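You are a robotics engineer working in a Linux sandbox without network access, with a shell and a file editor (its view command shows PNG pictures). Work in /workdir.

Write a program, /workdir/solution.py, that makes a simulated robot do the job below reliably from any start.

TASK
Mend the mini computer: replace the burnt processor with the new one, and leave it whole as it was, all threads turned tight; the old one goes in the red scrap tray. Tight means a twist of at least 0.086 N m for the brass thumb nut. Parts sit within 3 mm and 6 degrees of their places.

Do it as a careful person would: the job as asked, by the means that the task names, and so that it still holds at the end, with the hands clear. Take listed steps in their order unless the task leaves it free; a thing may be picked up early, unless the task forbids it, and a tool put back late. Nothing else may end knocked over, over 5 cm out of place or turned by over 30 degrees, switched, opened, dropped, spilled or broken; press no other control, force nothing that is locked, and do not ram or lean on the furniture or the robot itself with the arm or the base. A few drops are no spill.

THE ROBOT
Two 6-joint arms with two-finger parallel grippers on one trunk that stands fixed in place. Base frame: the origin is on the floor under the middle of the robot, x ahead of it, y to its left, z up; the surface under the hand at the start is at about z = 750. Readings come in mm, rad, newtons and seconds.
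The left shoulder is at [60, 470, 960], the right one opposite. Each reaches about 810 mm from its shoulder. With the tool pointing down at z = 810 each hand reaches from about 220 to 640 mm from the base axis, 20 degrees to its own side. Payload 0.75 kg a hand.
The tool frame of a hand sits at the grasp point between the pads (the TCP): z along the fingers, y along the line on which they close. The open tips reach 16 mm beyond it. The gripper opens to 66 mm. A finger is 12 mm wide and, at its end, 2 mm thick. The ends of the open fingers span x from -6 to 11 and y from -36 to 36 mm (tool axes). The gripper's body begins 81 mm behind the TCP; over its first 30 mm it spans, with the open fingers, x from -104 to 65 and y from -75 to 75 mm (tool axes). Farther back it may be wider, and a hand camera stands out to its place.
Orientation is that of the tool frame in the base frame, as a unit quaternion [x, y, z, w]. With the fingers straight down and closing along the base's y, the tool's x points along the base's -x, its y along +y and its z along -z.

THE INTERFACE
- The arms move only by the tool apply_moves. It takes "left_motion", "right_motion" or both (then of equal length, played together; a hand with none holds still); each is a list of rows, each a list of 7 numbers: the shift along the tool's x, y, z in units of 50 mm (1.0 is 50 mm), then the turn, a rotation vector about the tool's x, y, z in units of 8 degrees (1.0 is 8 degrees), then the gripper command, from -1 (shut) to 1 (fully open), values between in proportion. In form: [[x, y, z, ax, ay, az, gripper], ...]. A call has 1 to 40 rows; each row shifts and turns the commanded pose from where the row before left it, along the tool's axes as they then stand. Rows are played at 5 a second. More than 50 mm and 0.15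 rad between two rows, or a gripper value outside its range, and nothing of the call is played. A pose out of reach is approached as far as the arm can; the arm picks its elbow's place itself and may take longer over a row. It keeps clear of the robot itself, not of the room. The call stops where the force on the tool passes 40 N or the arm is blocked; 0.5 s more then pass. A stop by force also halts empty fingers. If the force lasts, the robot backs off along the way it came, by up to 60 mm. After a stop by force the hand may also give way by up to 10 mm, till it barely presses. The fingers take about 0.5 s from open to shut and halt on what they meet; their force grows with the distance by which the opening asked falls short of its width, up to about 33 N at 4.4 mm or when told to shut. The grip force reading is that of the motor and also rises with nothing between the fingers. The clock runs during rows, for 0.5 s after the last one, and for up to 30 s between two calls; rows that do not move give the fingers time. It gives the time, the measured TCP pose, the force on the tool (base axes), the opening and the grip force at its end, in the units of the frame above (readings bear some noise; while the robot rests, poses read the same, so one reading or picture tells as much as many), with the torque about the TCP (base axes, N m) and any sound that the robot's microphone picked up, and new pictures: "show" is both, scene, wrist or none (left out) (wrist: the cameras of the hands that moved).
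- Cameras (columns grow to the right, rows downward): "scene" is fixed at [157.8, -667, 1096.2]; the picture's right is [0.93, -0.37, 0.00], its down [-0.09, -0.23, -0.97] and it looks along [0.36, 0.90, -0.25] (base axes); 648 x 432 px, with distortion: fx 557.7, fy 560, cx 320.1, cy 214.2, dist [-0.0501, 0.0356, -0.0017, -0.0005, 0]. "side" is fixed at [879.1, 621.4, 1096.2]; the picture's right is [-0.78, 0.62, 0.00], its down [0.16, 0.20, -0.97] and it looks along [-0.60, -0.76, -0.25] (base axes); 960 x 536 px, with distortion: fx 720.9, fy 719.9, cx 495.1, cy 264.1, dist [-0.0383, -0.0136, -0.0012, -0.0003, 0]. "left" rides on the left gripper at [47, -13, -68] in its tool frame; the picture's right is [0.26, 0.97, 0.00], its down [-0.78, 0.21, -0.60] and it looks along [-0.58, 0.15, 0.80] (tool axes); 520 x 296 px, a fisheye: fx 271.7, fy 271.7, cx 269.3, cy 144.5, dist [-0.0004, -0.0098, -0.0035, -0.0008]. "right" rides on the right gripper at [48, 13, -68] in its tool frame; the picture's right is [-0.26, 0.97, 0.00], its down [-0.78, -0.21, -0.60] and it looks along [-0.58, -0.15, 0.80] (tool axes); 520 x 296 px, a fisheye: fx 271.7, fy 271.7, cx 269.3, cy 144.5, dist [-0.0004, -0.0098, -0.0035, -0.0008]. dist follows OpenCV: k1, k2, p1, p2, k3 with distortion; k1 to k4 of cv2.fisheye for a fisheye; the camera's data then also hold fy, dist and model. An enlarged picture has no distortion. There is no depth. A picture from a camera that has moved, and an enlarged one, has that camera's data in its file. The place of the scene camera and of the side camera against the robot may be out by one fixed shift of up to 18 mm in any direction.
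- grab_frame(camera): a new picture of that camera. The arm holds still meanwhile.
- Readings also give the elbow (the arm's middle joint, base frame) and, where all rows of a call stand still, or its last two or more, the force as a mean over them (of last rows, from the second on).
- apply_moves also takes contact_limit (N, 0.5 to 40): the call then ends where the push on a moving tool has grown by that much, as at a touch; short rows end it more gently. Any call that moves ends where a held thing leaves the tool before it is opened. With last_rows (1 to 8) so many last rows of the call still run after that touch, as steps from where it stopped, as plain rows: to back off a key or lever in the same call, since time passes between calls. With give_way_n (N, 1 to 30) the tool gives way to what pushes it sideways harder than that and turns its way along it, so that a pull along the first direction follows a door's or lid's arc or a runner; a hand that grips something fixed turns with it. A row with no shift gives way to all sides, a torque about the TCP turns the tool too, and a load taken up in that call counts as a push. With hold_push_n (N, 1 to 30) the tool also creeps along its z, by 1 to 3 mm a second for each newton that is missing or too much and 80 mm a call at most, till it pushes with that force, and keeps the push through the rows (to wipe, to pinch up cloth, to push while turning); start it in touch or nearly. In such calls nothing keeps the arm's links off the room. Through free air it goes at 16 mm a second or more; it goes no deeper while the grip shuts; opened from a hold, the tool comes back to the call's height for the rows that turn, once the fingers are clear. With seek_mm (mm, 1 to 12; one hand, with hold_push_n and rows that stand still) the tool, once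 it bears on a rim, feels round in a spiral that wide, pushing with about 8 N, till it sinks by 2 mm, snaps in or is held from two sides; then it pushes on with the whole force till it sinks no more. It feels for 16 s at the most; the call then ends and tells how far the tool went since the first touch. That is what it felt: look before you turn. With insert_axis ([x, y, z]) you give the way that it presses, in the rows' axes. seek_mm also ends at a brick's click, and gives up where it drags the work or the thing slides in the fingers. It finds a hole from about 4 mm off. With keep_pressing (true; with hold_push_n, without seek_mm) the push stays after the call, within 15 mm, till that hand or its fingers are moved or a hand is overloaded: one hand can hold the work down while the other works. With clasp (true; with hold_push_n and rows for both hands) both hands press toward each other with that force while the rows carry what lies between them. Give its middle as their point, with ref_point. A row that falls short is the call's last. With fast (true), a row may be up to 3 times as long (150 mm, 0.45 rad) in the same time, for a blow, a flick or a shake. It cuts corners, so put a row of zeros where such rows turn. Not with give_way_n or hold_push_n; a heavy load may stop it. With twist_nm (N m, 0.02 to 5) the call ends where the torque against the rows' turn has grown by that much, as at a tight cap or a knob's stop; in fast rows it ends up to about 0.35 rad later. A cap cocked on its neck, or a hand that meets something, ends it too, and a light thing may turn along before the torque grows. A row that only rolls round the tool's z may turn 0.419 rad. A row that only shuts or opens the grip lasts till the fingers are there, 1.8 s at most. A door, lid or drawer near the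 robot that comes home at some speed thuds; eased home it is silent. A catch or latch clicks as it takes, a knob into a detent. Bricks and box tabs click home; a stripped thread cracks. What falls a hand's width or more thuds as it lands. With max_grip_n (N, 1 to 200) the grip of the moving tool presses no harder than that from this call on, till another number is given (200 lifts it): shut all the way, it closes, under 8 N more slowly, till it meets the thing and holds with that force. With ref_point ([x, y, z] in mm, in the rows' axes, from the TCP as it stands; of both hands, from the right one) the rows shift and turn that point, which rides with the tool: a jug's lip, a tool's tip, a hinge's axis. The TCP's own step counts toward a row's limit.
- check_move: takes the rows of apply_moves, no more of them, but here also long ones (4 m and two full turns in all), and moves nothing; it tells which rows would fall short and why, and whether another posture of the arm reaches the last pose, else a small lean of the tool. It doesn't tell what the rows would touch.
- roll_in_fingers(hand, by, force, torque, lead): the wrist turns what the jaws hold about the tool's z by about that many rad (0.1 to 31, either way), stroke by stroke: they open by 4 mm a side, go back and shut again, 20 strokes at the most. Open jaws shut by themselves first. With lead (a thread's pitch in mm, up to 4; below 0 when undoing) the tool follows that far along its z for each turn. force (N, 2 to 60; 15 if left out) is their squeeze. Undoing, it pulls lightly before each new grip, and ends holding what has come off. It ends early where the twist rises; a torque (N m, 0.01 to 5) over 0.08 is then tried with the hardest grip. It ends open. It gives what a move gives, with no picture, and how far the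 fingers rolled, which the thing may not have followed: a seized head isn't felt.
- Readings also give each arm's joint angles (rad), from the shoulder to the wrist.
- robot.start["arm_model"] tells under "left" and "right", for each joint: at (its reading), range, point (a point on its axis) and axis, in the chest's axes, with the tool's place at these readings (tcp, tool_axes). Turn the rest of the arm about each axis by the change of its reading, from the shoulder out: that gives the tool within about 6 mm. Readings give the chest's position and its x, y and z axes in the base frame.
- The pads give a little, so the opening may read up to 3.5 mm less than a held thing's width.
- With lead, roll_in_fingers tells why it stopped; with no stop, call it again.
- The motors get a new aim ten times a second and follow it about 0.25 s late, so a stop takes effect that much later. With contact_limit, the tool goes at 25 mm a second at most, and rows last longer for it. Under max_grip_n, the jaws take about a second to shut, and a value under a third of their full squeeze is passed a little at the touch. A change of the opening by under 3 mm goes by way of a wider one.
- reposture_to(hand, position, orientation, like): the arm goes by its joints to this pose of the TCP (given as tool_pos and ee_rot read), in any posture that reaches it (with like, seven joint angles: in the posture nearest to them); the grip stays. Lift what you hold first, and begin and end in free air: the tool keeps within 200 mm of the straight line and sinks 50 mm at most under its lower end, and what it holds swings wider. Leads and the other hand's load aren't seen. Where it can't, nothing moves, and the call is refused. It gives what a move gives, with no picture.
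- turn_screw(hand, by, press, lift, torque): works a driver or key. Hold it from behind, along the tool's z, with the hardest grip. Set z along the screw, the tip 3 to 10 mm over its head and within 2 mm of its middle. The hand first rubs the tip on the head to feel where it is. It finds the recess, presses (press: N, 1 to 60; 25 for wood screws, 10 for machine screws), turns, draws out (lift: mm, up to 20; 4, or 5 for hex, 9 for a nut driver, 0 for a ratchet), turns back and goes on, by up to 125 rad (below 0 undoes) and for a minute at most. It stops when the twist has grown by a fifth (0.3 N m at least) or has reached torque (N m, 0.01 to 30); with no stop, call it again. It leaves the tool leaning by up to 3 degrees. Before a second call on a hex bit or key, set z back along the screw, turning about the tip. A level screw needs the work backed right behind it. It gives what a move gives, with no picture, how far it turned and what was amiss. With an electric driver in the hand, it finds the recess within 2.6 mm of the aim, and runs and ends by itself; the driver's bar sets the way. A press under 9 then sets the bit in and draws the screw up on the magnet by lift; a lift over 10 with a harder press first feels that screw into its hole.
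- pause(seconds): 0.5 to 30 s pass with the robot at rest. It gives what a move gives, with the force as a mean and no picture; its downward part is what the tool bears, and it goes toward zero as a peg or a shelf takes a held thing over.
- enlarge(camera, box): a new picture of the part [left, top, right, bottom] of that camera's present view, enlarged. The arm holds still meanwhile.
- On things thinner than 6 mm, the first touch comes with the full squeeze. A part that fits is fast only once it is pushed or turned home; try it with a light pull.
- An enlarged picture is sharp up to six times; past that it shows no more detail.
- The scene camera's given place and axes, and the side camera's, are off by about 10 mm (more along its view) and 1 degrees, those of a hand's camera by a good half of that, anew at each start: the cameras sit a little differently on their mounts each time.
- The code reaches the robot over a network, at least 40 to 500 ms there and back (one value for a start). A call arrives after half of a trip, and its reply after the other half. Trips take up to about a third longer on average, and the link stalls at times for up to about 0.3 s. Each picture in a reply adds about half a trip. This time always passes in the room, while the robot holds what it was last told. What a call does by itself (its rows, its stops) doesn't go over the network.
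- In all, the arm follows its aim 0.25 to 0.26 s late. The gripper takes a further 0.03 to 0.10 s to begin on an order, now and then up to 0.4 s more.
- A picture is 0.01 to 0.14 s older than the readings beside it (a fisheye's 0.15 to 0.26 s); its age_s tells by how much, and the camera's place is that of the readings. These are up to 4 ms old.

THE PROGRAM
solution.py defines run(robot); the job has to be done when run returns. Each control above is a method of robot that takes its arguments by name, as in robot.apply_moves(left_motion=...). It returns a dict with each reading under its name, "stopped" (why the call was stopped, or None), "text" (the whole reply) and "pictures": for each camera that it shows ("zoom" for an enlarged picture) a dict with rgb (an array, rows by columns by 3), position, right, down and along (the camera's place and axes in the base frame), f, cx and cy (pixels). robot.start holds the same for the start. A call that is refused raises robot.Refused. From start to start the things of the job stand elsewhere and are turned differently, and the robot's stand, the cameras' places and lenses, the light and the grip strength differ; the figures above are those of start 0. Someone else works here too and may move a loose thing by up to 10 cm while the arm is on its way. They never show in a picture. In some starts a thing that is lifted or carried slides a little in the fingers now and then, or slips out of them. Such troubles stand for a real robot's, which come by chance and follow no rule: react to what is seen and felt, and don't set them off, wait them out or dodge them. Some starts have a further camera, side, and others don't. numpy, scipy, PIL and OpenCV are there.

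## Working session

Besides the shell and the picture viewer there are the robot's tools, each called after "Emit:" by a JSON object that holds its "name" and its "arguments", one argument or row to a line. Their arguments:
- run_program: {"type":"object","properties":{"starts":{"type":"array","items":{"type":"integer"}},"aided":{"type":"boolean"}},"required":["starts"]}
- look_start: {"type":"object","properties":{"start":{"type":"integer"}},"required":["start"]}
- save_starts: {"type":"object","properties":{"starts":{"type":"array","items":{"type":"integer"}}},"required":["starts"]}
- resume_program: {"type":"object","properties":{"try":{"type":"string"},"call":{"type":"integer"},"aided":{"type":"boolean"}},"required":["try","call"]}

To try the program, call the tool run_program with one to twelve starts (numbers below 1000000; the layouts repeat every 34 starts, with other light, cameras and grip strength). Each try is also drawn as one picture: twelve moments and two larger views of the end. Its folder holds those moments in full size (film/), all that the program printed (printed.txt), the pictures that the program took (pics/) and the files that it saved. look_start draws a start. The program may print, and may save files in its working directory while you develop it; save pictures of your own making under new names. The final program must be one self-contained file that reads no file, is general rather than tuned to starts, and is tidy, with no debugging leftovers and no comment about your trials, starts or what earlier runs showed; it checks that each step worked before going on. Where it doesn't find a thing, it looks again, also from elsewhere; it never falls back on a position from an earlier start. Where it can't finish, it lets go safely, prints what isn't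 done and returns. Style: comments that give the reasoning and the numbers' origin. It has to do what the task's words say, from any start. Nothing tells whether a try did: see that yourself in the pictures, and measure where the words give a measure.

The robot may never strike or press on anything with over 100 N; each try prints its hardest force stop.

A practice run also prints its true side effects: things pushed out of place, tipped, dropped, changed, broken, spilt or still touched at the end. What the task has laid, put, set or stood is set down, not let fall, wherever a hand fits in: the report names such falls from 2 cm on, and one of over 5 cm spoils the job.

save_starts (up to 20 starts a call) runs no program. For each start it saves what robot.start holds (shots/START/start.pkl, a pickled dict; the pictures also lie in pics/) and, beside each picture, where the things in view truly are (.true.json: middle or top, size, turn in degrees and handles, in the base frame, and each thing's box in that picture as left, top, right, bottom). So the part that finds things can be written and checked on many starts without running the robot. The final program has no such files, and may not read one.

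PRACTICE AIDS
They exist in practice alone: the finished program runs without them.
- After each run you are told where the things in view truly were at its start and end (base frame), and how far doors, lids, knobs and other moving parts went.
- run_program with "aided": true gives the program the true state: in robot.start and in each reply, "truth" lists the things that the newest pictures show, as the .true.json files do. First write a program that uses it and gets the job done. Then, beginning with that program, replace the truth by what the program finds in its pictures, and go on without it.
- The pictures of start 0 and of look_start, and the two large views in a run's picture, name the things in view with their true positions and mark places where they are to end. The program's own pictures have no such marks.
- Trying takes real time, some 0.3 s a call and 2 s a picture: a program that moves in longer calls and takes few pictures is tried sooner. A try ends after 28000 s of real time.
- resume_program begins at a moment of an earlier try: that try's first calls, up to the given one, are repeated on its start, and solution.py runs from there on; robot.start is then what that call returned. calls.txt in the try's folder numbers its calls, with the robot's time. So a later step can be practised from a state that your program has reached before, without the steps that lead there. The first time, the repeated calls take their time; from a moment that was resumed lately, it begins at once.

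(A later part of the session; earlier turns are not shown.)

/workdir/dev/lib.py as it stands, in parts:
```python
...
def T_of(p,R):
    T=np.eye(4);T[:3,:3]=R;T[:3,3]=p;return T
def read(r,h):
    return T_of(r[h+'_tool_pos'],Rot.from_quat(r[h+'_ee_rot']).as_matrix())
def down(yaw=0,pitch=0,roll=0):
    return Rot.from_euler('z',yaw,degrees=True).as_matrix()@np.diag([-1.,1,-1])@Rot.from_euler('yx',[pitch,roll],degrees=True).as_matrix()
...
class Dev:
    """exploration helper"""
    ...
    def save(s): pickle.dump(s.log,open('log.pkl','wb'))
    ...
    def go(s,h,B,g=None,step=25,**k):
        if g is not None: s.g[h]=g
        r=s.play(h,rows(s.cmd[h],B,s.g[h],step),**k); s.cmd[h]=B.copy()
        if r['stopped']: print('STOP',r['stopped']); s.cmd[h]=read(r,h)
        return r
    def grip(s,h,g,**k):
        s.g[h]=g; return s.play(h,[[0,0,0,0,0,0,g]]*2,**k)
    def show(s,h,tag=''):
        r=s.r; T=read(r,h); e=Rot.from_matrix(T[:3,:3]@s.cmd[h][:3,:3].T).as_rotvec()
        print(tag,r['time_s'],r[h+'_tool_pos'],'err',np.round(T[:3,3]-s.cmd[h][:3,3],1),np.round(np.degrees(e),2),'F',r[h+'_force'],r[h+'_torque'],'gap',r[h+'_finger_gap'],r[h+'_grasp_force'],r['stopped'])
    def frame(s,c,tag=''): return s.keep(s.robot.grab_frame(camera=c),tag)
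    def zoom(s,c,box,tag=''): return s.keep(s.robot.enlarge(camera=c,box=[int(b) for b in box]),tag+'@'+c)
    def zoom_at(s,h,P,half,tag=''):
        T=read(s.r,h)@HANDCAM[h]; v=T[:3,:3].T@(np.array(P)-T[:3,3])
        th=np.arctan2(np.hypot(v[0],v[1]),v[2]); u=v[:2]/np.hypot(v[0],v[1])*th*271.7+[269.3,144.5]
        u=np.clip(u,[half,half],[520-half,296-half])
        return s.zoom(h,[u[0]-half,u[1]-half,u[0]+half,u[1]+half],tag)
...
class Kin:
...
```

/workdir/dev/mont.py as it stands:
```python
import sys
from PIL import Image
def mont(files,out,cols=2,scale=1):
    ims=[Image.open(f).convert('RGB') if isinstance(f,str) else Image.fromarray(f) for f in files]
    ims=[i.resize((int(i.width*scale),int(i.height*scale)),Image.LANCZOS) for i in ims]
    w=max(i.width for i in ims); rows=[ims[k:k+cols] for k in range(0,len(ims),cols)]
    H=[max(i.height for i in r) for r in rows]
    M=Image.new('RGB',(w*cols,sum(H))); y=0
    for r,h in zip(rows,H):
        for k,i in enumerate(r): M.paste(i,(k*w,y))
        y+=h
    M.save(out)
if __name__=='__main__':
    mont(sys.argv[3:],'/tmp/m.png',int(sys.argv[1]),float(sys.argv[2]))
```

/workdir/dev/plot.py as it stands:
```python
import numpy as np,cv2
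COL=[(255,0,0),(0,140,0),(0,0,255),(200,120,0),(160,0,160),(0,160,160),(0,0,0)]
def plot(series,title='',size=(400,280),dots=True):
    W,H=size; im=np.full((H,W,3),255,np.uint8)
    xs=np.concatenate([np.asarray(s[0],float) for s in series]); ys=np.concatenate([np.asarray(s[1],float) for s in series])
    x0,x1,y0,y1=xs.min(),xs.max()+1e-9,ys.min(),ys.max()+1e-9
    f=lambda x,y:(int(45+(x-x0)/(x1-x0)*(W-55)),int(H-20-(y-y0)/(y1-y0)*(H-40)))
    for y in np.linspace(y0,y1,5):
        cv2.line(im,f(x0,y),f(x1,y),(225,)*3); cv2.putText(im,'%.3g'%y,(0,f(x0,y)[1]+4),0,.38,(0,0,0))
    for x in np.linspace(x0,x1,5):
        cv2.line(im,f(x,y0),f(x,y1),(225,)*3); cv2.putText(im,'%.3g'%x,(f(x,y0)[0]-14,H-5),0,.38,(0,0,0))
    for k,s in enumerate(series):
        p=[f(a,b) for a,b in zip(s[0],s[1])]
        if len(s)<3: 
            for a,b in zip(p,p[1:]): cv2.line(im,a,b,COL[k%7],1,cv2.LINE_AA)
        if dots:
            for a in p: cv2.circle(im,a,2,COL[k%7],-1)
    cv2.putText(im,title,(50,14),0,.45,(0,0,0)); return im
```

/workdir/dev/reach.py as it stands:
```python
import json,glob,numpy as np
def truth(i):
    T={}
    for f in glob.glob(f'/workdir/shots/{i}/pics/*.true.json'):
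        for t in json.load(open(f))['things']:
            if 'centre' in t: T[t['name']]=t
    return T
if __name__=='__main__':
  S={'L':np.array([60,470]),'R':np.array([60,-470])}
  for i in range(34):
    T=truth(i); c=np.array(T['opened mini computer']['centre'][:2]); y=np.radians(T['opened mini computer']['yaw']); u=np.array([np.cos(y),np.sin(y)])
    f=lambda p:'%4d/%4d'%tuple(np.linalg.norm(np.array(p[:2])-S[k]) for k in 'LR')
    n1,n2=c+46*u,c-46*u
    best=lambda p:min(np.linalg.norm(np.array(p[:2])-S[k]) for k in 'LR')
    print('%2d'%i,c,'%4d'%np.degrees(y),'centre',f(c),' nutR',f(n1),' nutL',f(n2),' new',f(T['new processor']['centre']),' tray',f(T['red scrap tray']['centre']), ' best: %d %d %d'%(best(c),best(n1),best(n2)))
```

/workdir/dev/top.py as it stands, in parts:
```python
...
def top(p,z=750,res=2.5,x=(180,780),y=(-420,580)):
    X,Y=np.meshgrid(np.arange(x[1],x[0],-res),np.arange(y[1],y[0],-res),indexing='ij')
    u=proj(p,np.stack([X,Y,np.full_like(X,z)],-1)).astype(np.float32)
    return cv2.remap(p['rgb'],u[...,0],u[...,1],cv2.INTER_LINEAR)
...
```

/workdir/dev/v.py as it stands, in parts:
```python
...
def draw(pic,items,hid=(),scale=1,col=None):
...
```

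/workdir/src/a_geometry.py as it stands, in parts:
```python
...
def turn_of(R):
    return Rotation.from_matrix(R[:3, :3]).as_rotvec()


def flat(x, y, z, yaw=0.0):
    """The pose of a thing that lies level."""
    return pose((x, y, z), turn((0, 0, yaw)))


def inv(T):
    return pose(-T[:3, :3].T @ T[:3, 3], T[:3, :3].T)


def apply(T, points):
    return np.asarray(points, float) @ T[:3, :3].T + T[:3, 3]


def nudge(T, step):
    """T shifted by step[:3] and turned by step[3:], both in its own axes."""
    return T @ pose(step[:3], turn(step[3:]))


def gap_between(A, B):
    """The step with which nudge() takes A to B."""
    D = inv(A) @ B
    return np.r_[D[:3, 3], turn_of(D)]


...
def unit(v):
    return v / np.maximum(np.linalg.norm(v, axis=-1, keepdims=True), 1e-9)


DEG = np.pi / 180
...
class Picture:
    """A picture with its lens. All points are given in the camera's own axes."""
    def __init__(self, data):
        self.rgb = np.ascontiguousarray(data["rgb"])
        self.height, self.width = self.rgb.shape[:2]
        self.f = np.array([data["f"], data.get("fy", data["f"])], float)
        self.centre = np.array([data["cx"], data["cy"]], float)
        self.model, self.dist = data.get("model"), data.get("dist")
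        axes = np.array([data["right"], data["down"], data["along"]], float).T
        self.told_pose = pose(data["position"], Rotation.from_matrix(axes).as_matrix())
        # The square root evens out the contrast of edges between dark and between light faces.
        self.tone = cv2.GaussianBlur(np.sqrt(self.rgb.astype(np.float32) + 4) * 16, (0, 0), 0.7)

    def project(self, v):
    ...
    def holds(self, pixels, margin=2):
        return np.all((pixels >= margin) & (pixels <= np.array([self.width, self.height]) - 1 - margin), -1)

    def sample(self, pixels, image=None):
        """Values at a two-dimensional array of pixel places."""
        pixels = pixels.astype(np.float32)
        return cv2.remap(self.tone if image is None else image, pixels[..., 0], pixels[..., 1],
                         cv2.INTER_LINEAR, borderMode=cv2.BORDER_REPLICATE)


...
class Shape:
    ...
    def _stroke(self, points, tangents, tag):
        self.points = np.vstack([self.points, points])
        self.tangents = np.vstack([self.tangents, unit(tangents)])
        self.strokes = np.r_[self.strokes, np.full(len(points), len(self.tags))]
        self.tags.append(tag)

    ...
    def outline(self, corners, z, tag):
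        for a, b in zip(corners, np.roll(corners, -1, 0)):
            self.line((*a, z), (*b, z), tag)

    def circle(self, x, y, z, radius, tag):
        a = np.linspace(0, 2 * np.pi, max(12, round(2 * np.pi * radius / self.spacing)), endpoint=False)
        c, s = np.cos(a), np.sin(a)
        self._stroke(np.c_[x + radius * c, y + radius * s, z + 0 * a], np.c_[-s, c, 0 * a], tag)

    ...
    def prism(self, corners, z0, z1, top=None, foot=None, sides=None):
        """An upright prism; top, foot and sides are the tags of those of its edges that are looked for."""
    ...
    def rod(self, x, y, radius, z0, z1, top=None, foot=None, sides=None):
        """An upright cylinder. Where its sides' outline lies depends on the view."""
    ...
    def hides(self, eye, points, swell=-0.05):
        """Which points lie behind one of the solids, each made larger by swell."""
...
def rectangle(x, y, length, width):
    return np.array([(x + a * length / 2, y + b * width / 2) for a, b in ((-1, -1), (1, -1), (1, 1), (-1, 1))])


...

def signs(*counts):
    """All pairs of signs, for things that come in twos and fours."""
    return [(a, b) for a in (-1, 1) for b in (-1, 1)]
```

```bash
cd /workdir; python3 - <<'E'
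s=open('src/a_geometry.py').read()
s=s[:s.index('def signs(')]+'CORNERS = ((-1, -1), (1, -1), (1, 1), (-1, 1))\n'
s=s.replace("for a, b in ((-1, -1), (1, -1), (1, 1), (-1, 1))])","for a, b in CORNERS])")
open('src/a_geometry.py','w').write(s)
E
cat > src/b_fit.py <<'E'


# ----------------------------------------------------------------------------
# Fitting a shape's edges to pictures
# ----------------------------------------------------------------------------

def twist_matrix(T):
    """Takes a small step in the axes of T to the same step in the axes that T is given in."""
    R, p = T[:3, :3], T[:3, 3]
    return np.block([[R, np.cross(p, R.T).T], [np.zeros((3, 3)), R]])


def spread(shift, angle, frame=None):
    """The covariance of a step from its standard deviations (mm, degrees) in the axes of frame."""
    C = np.diag(np.r_[np.broadcast_to(shift, 3), np.broadcast_to(angle, 3) * DEG] ** 2)
    if frame is not None:
        C = twist_matrix(frame) @ C @ twist_matrix(frame).T
    return C


class View:
    """A picture, the camera's pose in some frame, and what may hide edges: (shape, pose, swell) in that frame."""

    def __init__(self, picture, camera, hiders=()):
        self.picture, self.camera, self.hiders = picture, camera, list(hiders)

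    def edges(self, shape, T, tags=None):
        """The edge points in sight: strokes, points, pixels, normals and the pixels' rates with a step of T."""
        picture, eye = self.picture, self.camera[:3, 3]
        to_camera = inv(self.camera) @ T
        points, tangents, strokes = shape.edges(apply(inv(T), eye))
        pixels = picture.project(apply(to_camera, points))
        keep = picture.holds(pixels, 4)
        if tags is not None:
            keep &= np.array([tag in tags for tag in shape.tags])[strokes]
        for other, where, swell in [(shape, T, -0.05)] + self.hiders:
            keep[keep] = ~other.hides(apply(inv(where), eye), apply(inv(where) @ T, points[keep]), swell)
        points, tangents, strokes, pixels = points[keep], tangents[keep], strokes[keep], pixels[keep]
        rate = np.stack([picture.project(apply(to_camera, points + 0.01 * axis)) - pixels
                         for axis in np.eye(3)], -1) * 100
        along = np.einsum("nij,nj->ni", rate, tangents)
        scale = np.linalg.norm(rate, axis=(1, 2)) / np.sqrt(2)
        rate = np.concatenate([rate, np.cross(points[:, None], rate)], -1)
        normals = unit(along)[:, ::-1] * (-1, 1)
        keep = np.linalg.norm(along, axis=1) > 0.2 * scale     # an edge seen end on shows no line
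        return strokes[keep], points[keep], pixels[keep], normals[keep], rate[keep], scale[keep]

    def peaks(self, pixels, normals, reach):
        """Across each edge point: the offsets (px) of the steps in tone, and how sure each is (0 to 1)."""
        across = np.arange(-reach - 2, reach + 3, dtype=float)
        line = pixels[:, None] + across[:, None] * normals[:, None]
        along = (normals[:, ::-1] * (1, -1))[:, None]
        tone = sum(self.picture.sample(line + k * along) for k in (-3, -1.5, 0, 1.5, 3)) / 5
        slope = np.linalg.norm(tone[:, 2:] - tone[:, :-2], axis=-1) / 2
        before, here, after = slope[:, :-2], slope[:, 1:-1], slope[:, 2:]
        peak = (here > before) & (here >= after) & self.picture.holds(line[:, 2:-2])
        offsets = across[2:-2] + np.where(peak, (after - before) / np.maximum(4 * here - 2 * before - 2 * after, 1e-6), 0)
        return offsets, peak * here ** 2 / (here ** 2 + FAINT_EDGE ** 2)

    def edge_maps(self, blur):
        """For eight directions of the normal: how much each pixel stands out as being near such an edge."""
        tone = cv2.GaussianBlur(self.picture.tone, (0, 0), max(0.5, blur / 4))
        gx, gy = (cv2.Sobel(tone, cv2.CV_32F, *d, scale=1 / 8) for d in ((1, 0), (0, 1)))
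        xx, xy, yy = (cv2.GaussianBlur((a * b).sum(-1), (0, 0), 1.5) for a, b in ((gx, gx), (gx, gy), (gy, gy)))
        maps = []
        for a in np.arange(8) * np.pi / 8:
            energy = np.maximum((xx - yy) * np.cos(2 * a) + 2 * xy * np.sin(2 * a) - 0.6 * (xx + yy), 0).astype(np.float32)
            strong = cv2.GaussianBlur(energy / (energy + 0.4 * (2 * FAINT_EDGE) ** 2), (0, 0), blur)
            maps.append(strong - cv2.GaussianBlur(strong, (0, 0), 3 * blur + 3))
        return np.array(maps)


FAINT_EDGE = 3.0        # slope of tone per pixel; the cameras' grain alone gives about 1


class Fit:
    """A fitted pose, its covariance (a step in its own axes), and the share of its edges that were found."""

    def __init__(self, T, covariance, found, tags):
        self.T, self.covariance, self.found, self.tags = T, covariance, found, tags
        self.count = len(found)
        self.score = float(found.mean()) if len(found) else 0.0

    def share(self, *tags):
        mine = np.isin(self.tags, tags)
        return float(self.found[mine].mean()) if mine.sum() >= 4 else 0.0


def refine(views, shape, T, prior, covariance, slack, tags=None):
    """Pulls the shape's edges onto the nearest edges in the views, from slack (mm) off at the most.

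    Each point is drawn to a weighted mean of the steps in tone across it. The window narrows from
    round to round, so that single strong edges nearby don't catch the fit early.
    """
    information = np.linalg.inv(covariance)
    windows = np.geomspace(max(slack, 0.3) / 1.5, 0.08, 4 + int(2 * np.log2(max(slack, 0.3) / 0.3)))
    for group in np.array_split(windows, max(2, len(windows) // 3)):
        parts = []
        for k, view in enumerate(views):
            strokes, _, pixels, normals, rate, scale = view.edges(shape, T, tags)
            if len(strokes):
                parts.append((strokes, np.einsum("ni,nij->nj", normals, rate), scale, pixels, normals, view))
        if not parts:
            return Fit(T, covariance, np.zeros(0), np.zeros(0, str))
        strokes, J, scale = (np.concatenate([part[i] for part in parts]) for i in range(3))
        reach = int(min(60, 3 + 2.5 * group[0] * np.median(scale)))
        offsets, sure = (np.concatenate(x) for x in zip(*[p[5].peaks(p[3], p[4], reach) for p in parts]))
        # The points of one edge share its errors of about 0.07 mm, so a long edge doesn't count without end.
        variance = 0.4 ** 2 + np.bincount(strokes)[strokes] * (0.07 * scale) ** 2
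        drift, step = gap_between(prior, T), np.zeros(6)
        for window in np.repeat(group, 3):
            width = np.maximum(window * scale, 0.8)[:, None]
            weight = sure * np.exp(-0.5 * ((offsets - (J @ step)[:, None]) / width) ** 2)
            total = weight.sum(1)
            aim = (weight * offsets).sum(1) / np.maximum(total, 1e-9)
            scatter = (weight * (offsets - aim[:, None]) ** 2).sum(1) / np.maximum(total, 1e-9)
            trust = total / (total + 0.3) / (variance + scatter)
            H = J.T @ (J * trust[:, None]) + information
            step = np.linalg.solve(H, J.T @ (trust * aim) - information @ drift)
        T = nudge(T, step)
    width = np.maximum(0.15 * scale, 0.9)[:, None]
    found = (sure * np.exp(-0.5 * ((offsets - (J @ step)[:, None]) / width) ** 2)).max(1)
    return Fit(T, np.linalg.inv(H), found, np.array(shape.tags)[strokes])


def scan(view, shape, T, span, yaws, pitch, tags=None, keep=4):
    """The likeliest poses among T turned by each of the yaws and shifted in its plane by up to span (mm)."""
    axis = np.arange(-int(span / pitch), int(span / pitch) + 1) * pitch
    shifts = np.stack(np.meshgrid(axis, axis, indexing="ij"), -1).reshape(-1, 2)
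    scores, maps = np.full((len(yaws), len(shifts)), -1.0), None
    for k, yaw in enumerate(yaws):
        turned = T @ flat(0, 0, 0, yaw)
        _, points, _, normals, _, scale = view.edges(shape, turned, tags)
        if len(points) < 10:
            continue
        if maps is None:
            maps = view.edge_maps(max(1.0, 0.6 * pitch * np.median(scale)))
        few = slice(None, None, 1 + len(points) // 250)
        sectors = np.round(np.arctan2(normals[few, 1], normals[few, 0]) / (np.pi / 8)).astype(int) % 8
        to_camera = inv(view.camera) @ T
        moved = apply(inv(view.camera) @ turned, points[few]) + (shifts @ to_camera[:3, :2].T)[:, None]
        pixels = view.picture.project(moved)
        inside = view.picture.holds(pixels, 0)
        u, v = np.moveaxis(np.where(inside[..., None], pixels + 0.5, 0).astype(int), -1, 0)
        scores[k] = (maps[sectors, v, u] * inside).mean(1)
    scores = scores.reshape(len(yaws), len(axis), len(axis))
    tops = np.argwhere((scores == ndimage.maximum_filter(scores, 3)) & (scores > 0))
    tops = sorted(tops, key=lambda top: -scores[tuple(top)])[:keep]
    return [T @ flat(axis[i], axis[j], 0, yaws[k]) for k, i, j in tops]
E
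cat > dev/geomfit.py <<'E'
from v import *
def geomfit(build,par,free,obs,rounds=6,win=(1.0,.15),verbose=True):
    """build(par)->dict name->Shape in a common frame. obs: list of dict(views=[View],T=pose,parts=[names]); each obs has a free 6-dof pose"""
    for it,w in enumerate(np.geomspace(win[0],win[1],rounds)):
        n=len(free); H=np.zeros((n+6*len(obs),)*2); g=np.zeros(len(H)); 
        base=build(par); pert=[]
        for k in free:
            p=dict(par); p[k]+=1e-3; pert.append(build(p))
        stats={}
        for io,o in enumerate(obs):
          for name in o['parts']:
            for v in o['views']:
                sh=base[name]; T=o['T']; eye=apply(inv(T),v.camera[:3,3])
                v2=View(v.picture,v.camera,v.hiders+[(base[m],T,-.05) for m in o['parts'] if m!=name])
                st,P,u,nr,rate,sc=v2.edges(sh,T)
                if not len(P): continue
                allP=sh.edges(eye)[0]
                from scipy.spatial import cKDTree
                idx=cKDTree(allP).query(P)[1]
                Jp=np.einsum('ni,nij->nj',nr,rate); J=np.zeros((len(P),len(H))); J[:,n+6*io:n+6*io+6]=Jp
                for k,pb in enumerate(pert):
                    Q=pb[name].edges(eye)[0]
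                    if len(Q)!=len(allP): continue
                    J[:,k]=(Jp[:,:3]*(Q[idx]-P)).sum(1)*1e3
                off,sure=v2.peaks(u,nr,int(3+2.5*w*np.median(sc)))
                wt=sure*np.exp(-.5*(off/np.maximum(w*sc,.8)[:,None])**2); tot=wt.sum(1); aim=(wt*off).sum(1)/np.maximum(tot,1e-9)
                sca=(wt*(off-aim[:,None])**2).sum(1)/np.maximum(tot,1e-9)
                tr=tot/(tot+.3)/(.16+np.bincount(st)[st]*(.05*sc)**2+sca)
                H+=J.T@(J*tr[:,None]); g+=J.T@(tr*aim)
                for t,f in zip(np.array(sh.tags)[st],(sure*np.exp(-.5*(off/np.maximum(.15*sc,.9)[:,None])**2)).max(1)): stats.setdefault(t,[]).append(f)
        pr=np.r_[np.full(n,1.),np.tile([.01,.01,.01,100,100,100],len(obs))]
        for io,o in enumerate(obs):
            if 'stiff' in o: pr[n+6*io:n+6*io+6]+=o['stiff']
        x=np.linalg.solve(H+np.diag(pr),g); sd=np.sqrt(np.diag(np.linalg.inv(H+np.diag(pr))))
        for k,name in enumerate(free): par[name]+=x[k]
        for io,o in enumerate(obs): o['T']=nudge(o['T'],x[n+6*io:n+6*io+6])
    if verbose:
        print(' '.join('%s=%.2f(%.2f)'%(k,par[k],s) for k,s in zip(free,sd)))
        print(' '.join('%s:%.2f/%d'%(t,np.mean(f),len(f)) for t,f in stats.items()))
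    return par
def loadpic(f):
    import json; from PIL import Image
    d=json.load(open(f+'.json')); d['rgb']=np.array(Image.open(f+'.png').convert('RGB')); return Picture(d)
E
cat > /tmp/t1.py <<'E'
import sys; sys.path.insert(0,'/workdir/dev')
from geomfit import *
def build(p):
    c=Shape(2)
    c.outline(rectangle(0,0,p['L'],p['W']),p['h'],'rim'); c.outline(rectangle(0,0,p['L']-2*p['t'],p['W']-2*p['t']),p['h'],'rimin'); c.outline(rectangle(0,0,p['L'],p['W']),0,'foot')
    for s in(-1,1):
        c.prism(rectangle(s*(p['L']-p['t'])/2,0,p['t'],p['W']),0,p['h']); c.prism(rectangle(0,s*(p['W']-p['t'])/2,p['L'],p['t']),0,p['h'])
    c.prism(rectangle(0,0,p['L'],p['W']),0,5)
    for a,b in CORNERS: c.rod(a*p['px'],b*p['py'],p['pr'],24,68,sides='post')
    b=Shape(2); b.prism(rectangle(0,0,p['bl'],p['bw']),p['bz0'],p['bz'],top='plate',foot='platefoot'); b.circle(0,0,p['bz'],p['fr'],'fan'); b.circle(0,0,p['hz']+.0,p['hr'],'hub')
    b.solids=[]; b.prism(rectangle(0,0,p['bl'],p['bw']),p['bz0'],p['bz0']+.5);b.prism(rectangle(0,0,50,50),57,69)
    return dict(c=c,b=b)
par=dict(L=170,W=136,h=23,t=2.5,px=75,py=22.5,pr=3.5,bl=162,bw=57,bz0=69,bz=71,fr=23,hz=70,hr=7.5)
C=flat(471,51,750,-78*DEG); B=build(par)
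obs=[]; ims=[]
for f in ['003_start0/pics/001_zoom','003_start0/pics/004_zoom','003_start0/pics/006_zoom','003_start0/pics/007_zoom','005_start0/pics/005_zoom','005_start0/pics/008_zoom','005_start0/pics/011_zoom','005_start0/pics/015_zoom','005_start0/pics/018_zoom']:
    p=loadpic('/workdir/runs/'+f); v=View(p,p.told_pose)
    al=Shape(2); 
    for s in B.values():
        al.solids+=s.solids
        for k,t in enumerate(s.tags):
            if (s.strokes==k).any(): al._stroke(s.points[s.strokes==k],s.tangents[s.strokes==k],t)
    t0=time.time(); H=scan(v,al,C,45,np.arange(-9,10,3)*DEG,3); t1=time.time()
    F=[refine([v],al,T,C,spread(15,4,inv(C)@p.told_pose)+spread(3,1),5) for T in H]; F.sort(key=lambda f:-f.score)
    print(f,[round(x.score,2) for x in F],round(t1-t0,2),round(time.time()-t1,2))
    obs.append(dict(views=[v],T=F[0].T,parts=['c','b']))
par=geomfit(build,par,[k for k in par if k not in('L',)],obs,10); B=build(par)
for o in obs:
    v=o['views'][0]; T=inv(v.camera)@o['T']; ims.append(draw(v.picture,[(s,T) for s in B.values()]))
    true=C@inv(T); print(true[:3,3]-v.camera[:3,3],turn_of(true[:3,:3]@v.camera[:3,:3].T)/DEG)
mont([i[:,:520] if i.shape[1]<900 else i[:,250:770] for i in ims],'/tmp/m.png',3)
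pickle.dump((par,obs),open('/tmp/o1.pkl','wb'))
E
python3 /tmp/t1.py
```

```text
003_start0/pics/001_zoom [0.65, 0.53, 0.49, 0.38] 0.52 0.2
003_start0/pics/004_zoom [0.64, 0.47, 0.39, 0.31] 0.27 0.16
003_start0/pics/006_zoom [0.61, 0.45, 0.44, 0.42] 0.26 0.16
003_start0/pics/007_zoom [0.38, 0.32, 0.3, 0.3] 0.25 0.14
005_start0/pics/005_zoom [0.42, 0.38, 0.38, 0.37] 0.28 0.12
005_start0/pics/008_zoom [0.56, 0.37, 0.31, 0.31] 0.32 0.12
005_start0/pics/011_zoom [0.45, 0.39, 0.36, 0.34] 0.35 0.13
005_start0/pics/015_zoom [0.49, 0.42, 0.3, 0.29] 0.34 0.15
005_start0/pics/018_zoom [0.49, 0.43, 0.3, 0.28] 0.34 0.12
W=135.91(0.05) h=21.78(0.05) t=3.43(0.02) px=74.73(0.05) py=21.97(0.03) pr=3.60(0.02) bl=161.50(0.08) bw=57.00(1.00) bz0=66.69(0.07) bz=68.58(0.07) fr=22.95(1.00) hz=68.63(1.00) hr=8.38(1.00)
rim:0.74/1682 rimin:0.84/1561 foot:0.82/642 post:0.65/441 plate:0.59/1739 platefoot:0.71/757
[ 10.61   1.84 -11.87] [ 0.33  0.69 -0.37]
[  9.     9.94 -13.82] [ 0.41  0.4  -1.32]
[-7.37 -3.66  3.84] [-0.48 -0.55  1.34]
[-0.59 16.71 -6.81] [-2.95 -0.92 -2.56]
[-11.29  -7.    -1.36] [ 0.   -0.86  1.85]
[-6.78 -8.43  4.99] [-1.16  0.01  1.31]
[-6.41 -3.53 -0.06] [-1.17 -0.19  1.28]
[ 0.8  -2.69 -2.3 ] [-0.99 -0.55  0.97]
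[-1.69 -1.32 -0.31] [-0.68 -1.53  1.59]
```

View /tmp/m.png

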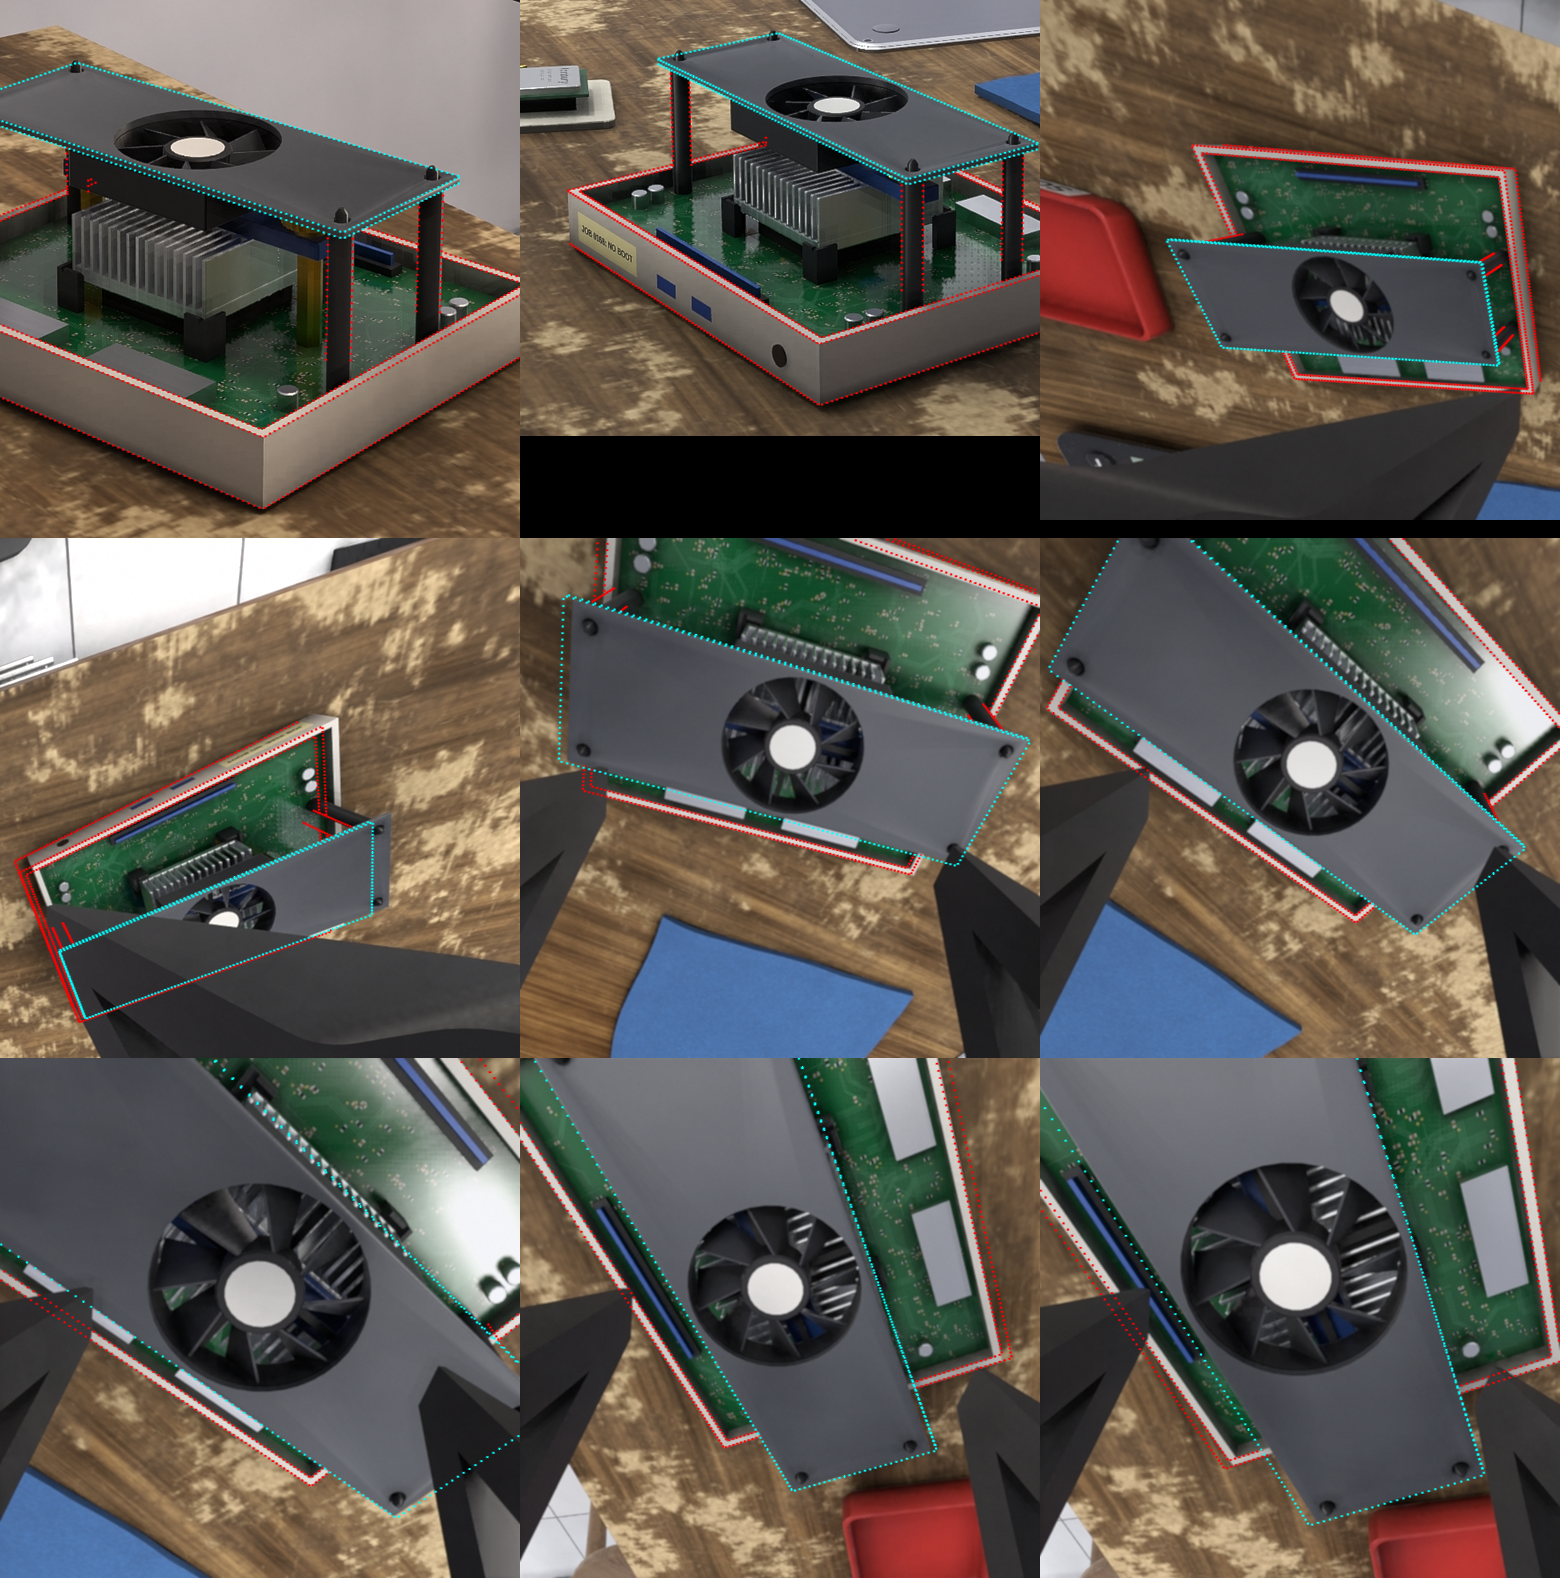

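```bash
cd /workdir; python3 - <<'E'
s=open('src/a_geometry.py').read()
s=s.replace("""        # The square root evens out the contrast of edges between dark and between light faces.
        self.tone = cv2.GaussianBlur(np.sqrt(self.rgb.astype(np.float32) + 4) * 16, (0, 0), 0.7)
""","""        self.tone = cv2.GaussianBlur(self.rgb.astype(np.float32), (0, 0), 0.7)
""")
open('src/a_geometry.py','w').write(s)
s=open('src/b_fit.py').read()
s=s.replace("""        return offsets, peak * here ** 2 / (here ** 2 + FAINT_EDGE ** 2)""","""        # Between dark faces a smaller step counts: it is weighed as a step in the tone's square root.
        strength = here ** 2 * 64 / (tone[:, 2:-2].mean(-1) + 4)
        return offsets, peak * strength / (strength + FAINT_EDGE ** 2)""")
s=s.replace("tone = cv2.GaussianBlur(self.picture.tone, (0, 0), max(0.5, blur / 4))","tone = cv2.GaussianBlur(16 * np.sqrt(self.picture.tone + 4), (0, 0), max(0.5, blur / 4))")
open('src/b_fit.py','w').write(s)
s=open('/tmp/t1.py').read()
s=s.replace("57,69)","55,p['bz0'])").replace("h=23,t=2.5,px=75,py=22.5,pr=3.5,bl=162,bw=57,bz0=69,bz=71,fr=23,hz=70,hr=7.5","h=22,t=3,px=75,py=22,pr=3.5,bl=162,bw=57,bz0=67,bz=69,fr=23,hz=68,hr=7.5").replace("24,68,sides","24,66,sides")
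s=s.replace("mont([i[:,:520] if i.shape[1]<900 else i[:,250:770] for i in ims],'/tmp/m.png',3)","mont(ims[3:],'/tmp/m.png',3,.9)")
open('/tmp/t1.py','w').write(s)
E
python3 /tmp/t1.py
```

```text
003_start0/pics/001_zoom [0.86, 0.56, 0.53, 0.44] 0.66 0.27
003_start0/pics/004_zoom [0.81, 0.54, 0.34, 0.34] 0.36 0.23
003_start0/pics/006_zoom [0.75, 0.55, 0.5, 0.49] 0.35 0.21
003_start0/pics/007_zoom [0.39, 0.32, 0.31, 0.31] 0.33 0.19
005_start0/pics/005_zoom [0.68, 0.51, 0.47, 0.44] 0.38 0.17
005_start0/pics/008_zoom [0.73, 0.6, 0.52, 0.31] 0.38 0.17
005_start0/pics/011_zoom [0.54, 0.53, 0.52, 0.44] 0.41 0.15
005_start0/pics/015_zoom [0.62, 0.52, 0.43, 0.29] 0.39 0.18
005_start0/pics/018_zoom [0.56, 0.53, 0.49, 0.42] 0.38 0.16
W=136.10(0.05) h=21.84(0.05) t=3.30(0.02) px=74.88(0.05) py=21.96(0.03) pr=3.69(0.02) bl=161.57(0.07) bw=57.00(1.00) bz0=66.88(0.07) bz=68.75(0.07) fr=23.03(0.04) hz=67.10(1.00) hr=8.37(1.00)
rim:0.76/1686 rimin:0.88/1575 foot:0.79/645 post:0.65/474 plate:0.64/1743 platefoot:0.71/759 fan:0.22/648
[ 12.82   1.74 -10.91] [ 0.38  0.72 -0.49]
[  8.32   8.8  -12.79] [ 0.38  0.4  -1.33]
[-7.7  -3.78  4.4 ] [-0.43 -0.58  1.36]
[ 35.49 -63.39 -36.92] [8.85 2.77 2.36]
[-10.4   -4.12   4.07] [-1.06 -0.23  1.31]
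[-6.9  -8.41  5.37] [-1.19 -0.    1.33]
[-6.25 -4.26  0.44] [-1.08 -0.12  1.32]
[ 0.36 -1.28 -1.75] [-1.2  -0.67  1.05]
[-2.17  0.87 -0.51] [-1.23 -1.69  1.53]
```

View /tmp/m.png

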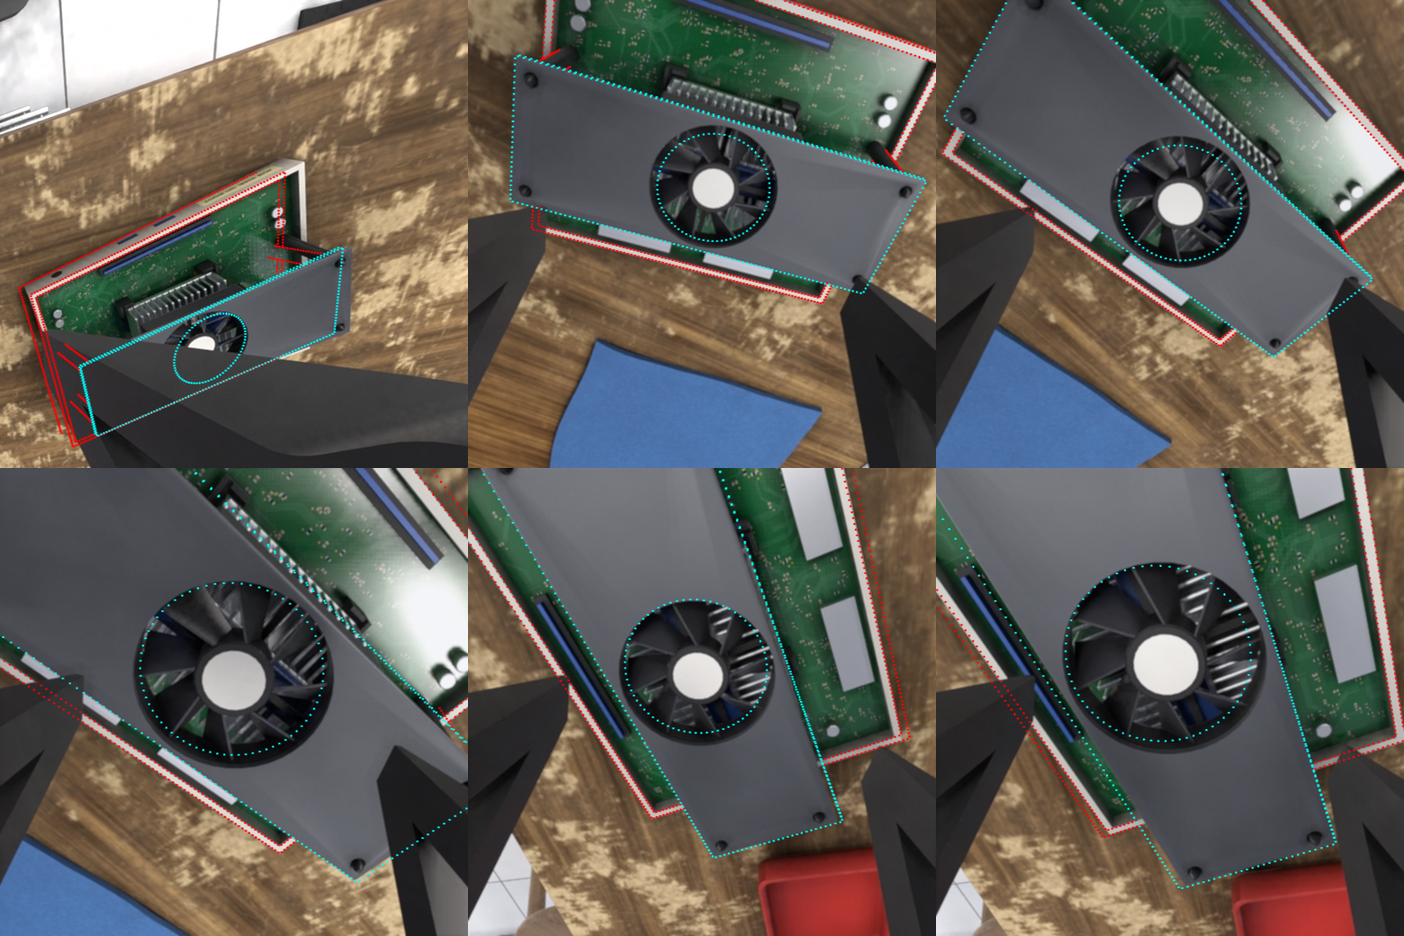

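```bash
cd /workdir
sed -i "s/bw=57,/bw=56.1,/; s/fr=23,/fr=25,/; s/hr=7.5/hr=8/; s/hz=68,/hz=67.6,/; s/,'003_start0\/pics\/007_zoom'//" /tmp/t1.py
python3 - <<'E'
s=open('/tmp/t1.py').read()
s=s.replace("b.solids=[]; b.prism(rectangle(0,0,p['bl'],p['bw']),p['bz0'],p['bz0']+.5);b.prism(rectangle(0,0,50,50),55,p['bz0'])",
"b.solids=[]; b.prism(rectangle(0,0,52,52),57,66)\n    for s in(-1,1): b.prism(rectangle(s*(p['bl']/4+13),0,p['bl']/2-26,p['bw']),p['bz0'],p['bz']); b.prism(rectangle(0,s*(p['bw']/2-1),52,2),p['bz0'],p['bz'])")
s=s.replace("ims[3:],'/tmp/m.png',3,.9","ims[5:],'/tmp/m.png',3,.8")
open('/tmp/t1.py','w').write(s)
E
python3 /tmp/t1.py
```

```text
003_start0/pics/001_zoom [0.84, 0.55, 0.52, 0.39] 0.47 0.18
003_start0/pics/004_zoom [0.78, 0.51, 0.47, 0.34] 0.27 0.17
003_start0/pics/006_zoom [0.7, 0.48, 0.47, 0.44] 0.26 0.16
005_start0/pics/005_zoom [0.6, 0.48, 0.47, 0.45] 0.3 0.16
005_start0/pics/008_zoom [0.64, 0.54, 0.51, 0.42] 0.37 0.16
005_start0/pics/011_zoom [0.56, 0.51, 0.45, 0.39] 0.4 0.13
005_start0/pics/015_zoom [0.59, 0.46, 0.42, 0.33] 0.32 0.12
005_start0/pics/018_zoom [0.48, 0.45, 0.38, 0.33] 0.3 0.12
W=136.23(0.05) h=21.89(0.05) t=3.31(0.02) px=74.97(0.05) py=21.95(0.03) pr=3.68(0.02) bl=161.71(0.08) bw=56.98(0.05) bz0=66.94(0.08) bz=68.89(0.07) fr=26.19(0.03) hz=66.38(0.08) hr=8.54(0.03)
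rim:0.81/1419 rimin:0.88/1392 foot:0.85/492 post:0.76/384 plate:0.65/1531 platefoot:0.78/596 fan:0.65/656 hub:0.77/216
[ 12.94   2.26 -10.51] [ 0.39  0.71 -0.47]
[  8.25   8.32 -12.54] [ 0.38  0.39 -1.31]
[-7.9  -3.41  4.13] [-0.49 -0.62  1.35]
[-10.48  -4.15   4.23] [-1.05 -0.24  1.31]
[-6.91 -8.56  5.48] [-1.17 -0.01  1.35]
[-6.72 -7.07 -0.12] [-0.43 -0.33  1.51]
[-1.77  8.08 -4.09] [-3.44 -0.82  2.33]
[-3.85  4.8  -1.76] [-2.26 -2.08  1.77]
```

```bash
cd /workdir; sed -i "s/bw=56.1,/bw=57.1,/; s/fr=25,/fr=26.2,/; s/hr=8/hr=8.5/; s/hz=67.6,/hz=66.4,/; s/t=3,/t=3.2,/; s/pr=3.5/pr=3.7/; s/rectangle(0,0,52,52),57,66/rectangle(0,0,52,52),57,65.5/; s/p\['bl'\]\/4+13),0,p\['bl'\]\/2-26/p['bl']\/4+13.5),0,p['bl']\/2-27/" /tmp/t1.py; python3 /tmp/t1.py
```

```text
003_start0/pics/001_zoom [0.91, 0.52, 0.52, 0.29] 0.57 0.24
003_start0/pics/004_zoom [0.88, 0.55, 0.36, 0.34] 0.35 0.21
003_start0/pics/006_zoom [0.82, 0.55, 0.51, 0.46] 0.34 0.19
005_start0/pics/005_zoom [0.79, 0.52, 0.51, 0.47] 0.35 0.16
005_start0/pics/008_zoom [0.86, 0.59, 0.5, 0.48] 0.35 0.15
005_start0/pics/011_zoom [0.79, 0.53, 0.49, 0.45] 0.39 0.14
005_start0/pics/015_zoom [0.87, 0.49, 0.33, 0.3] 0.37 0.17
005_start0/pics/018_zoom [0.85, 0.47, 0.3, 0.29] 0.34 0.14
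W=136.15(0.05) h=21.89(0.05) t=3.31(0.02) px=74.96(0.05) py=21.97(0.03) pr=3.68(0.02) bl=161.71(0.07) bw=57.03(0.04) bz0=66.97(0.07) bz=68.91(0.07) fr=26.28(0.03) hz=66.36(0.08) hr=8.54(0.03)
rim:0.89/1432 rimin:0.95/1405 foot:0.86/492 post:0.77/387 plate:0.75/1553 platefoot:0.83/666 fan:0.86/664 hub:0.97/216
[ 12.85   2.23 -10.44] [ 0.39  0.7  -0.47]
[  8.51   8.29 -12.44] [ 0.37  0.4  -1.3 ]
[-7.85 -3.39  4.12] [-0.5  -0.61  1.35]
[-10.47  -4.11   4.24] [-1.06 -0.24  1.3 ]
[-6.92 -8.56  5.46] [-1.17 -0.01  1.35]
[-8.33 -7.35  4.83] [-1.17 -0.12  1.33]
[-0.25  4.97  2.72] [-1.67 -1.17  1.26]
[-1.73  5.5   2.33] [-1.78 -1.15  1.35]
```

View /tmp/m.png

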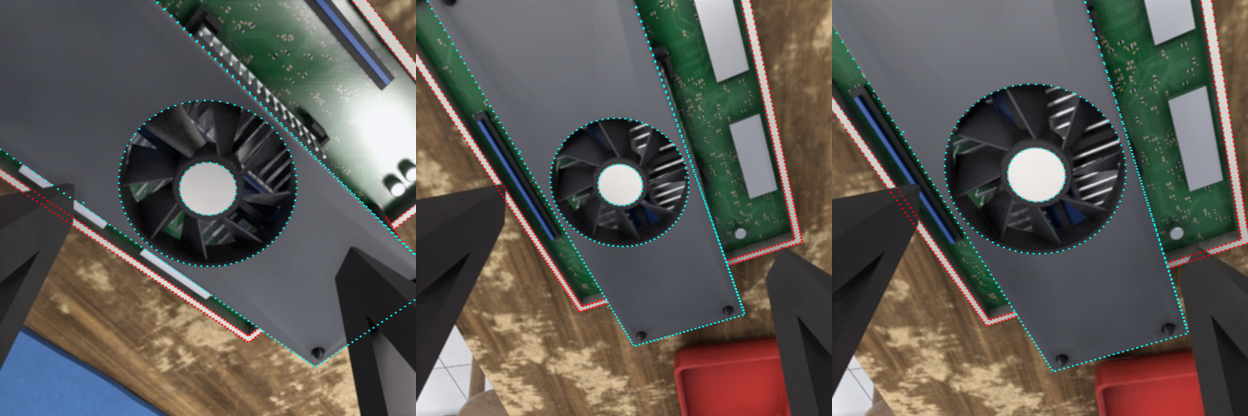

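```bash
cd /workdir
cat > solution.py <<'E'
import sys,os
sys.path.insert(0,'/workdir/dev')
from lib import *
def run(robot):
    d=Dev(robot); t0=time.time()
    h='left'; K=Kin(robot.start,h)
    T={t['name']:t for t in robot.start['truth']}
    C=np.array(T['opened mini computer']['centre'],float); C[2]=800
    d.go('right',T_of([330,-330,1000],down(0)))
    rng=np.random.default_rng(1)
    poses=[(np.array([0,0,900]),y,0,0) for y in (-130,-90,-45,0,45,90,45,-45)]
    for k in range(14):
        off=rng.uniform([-130,-40,870],[20,170,960]); yaw=np.degrees(np.arctan2(-off[1],-off[0]))+rng.uniform(-20,20)
        poses.append((off,np.clip(yaw,-150,60),rng.uniform(-10,10),rng.uniform(-10,10)))
    for off,yaw,p,r in poses:
        B=T_of([C[0]+off[0],C[1]+off[1],off[2]],down(yaw,p,r))
        if abs(np.degrees(Rot.from_matrix(B[:3,:3]@d.cmd[h][:3,:3].T).magnitude()))>170: d.go(h,T_of(B[:3,3],down(-45)))
        d.go(h,B,step=40); d.show(h)
        if 'out of reach' in d.r['text']: print(d.r['text']); break
        d.zoom_at(h,C,120,'kin')
    for hh,P in (('left',[250,250,1000]),('right',[250,-300,1000])):
        d.go(hh,T_of(P,down(180 if 0 else 0,-35)),step=40)
        for g in (1,0,-.7):
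            d.grip(hh,g); d.show(hh); d.zoom(hh,[130,20,410,296],'finger')
        d.grip(hh,0); d.zoom(hh,[200,60,340,200],'finger')
    d.save(); print(time.time()-t0)
E
```

```text
(no output)
```

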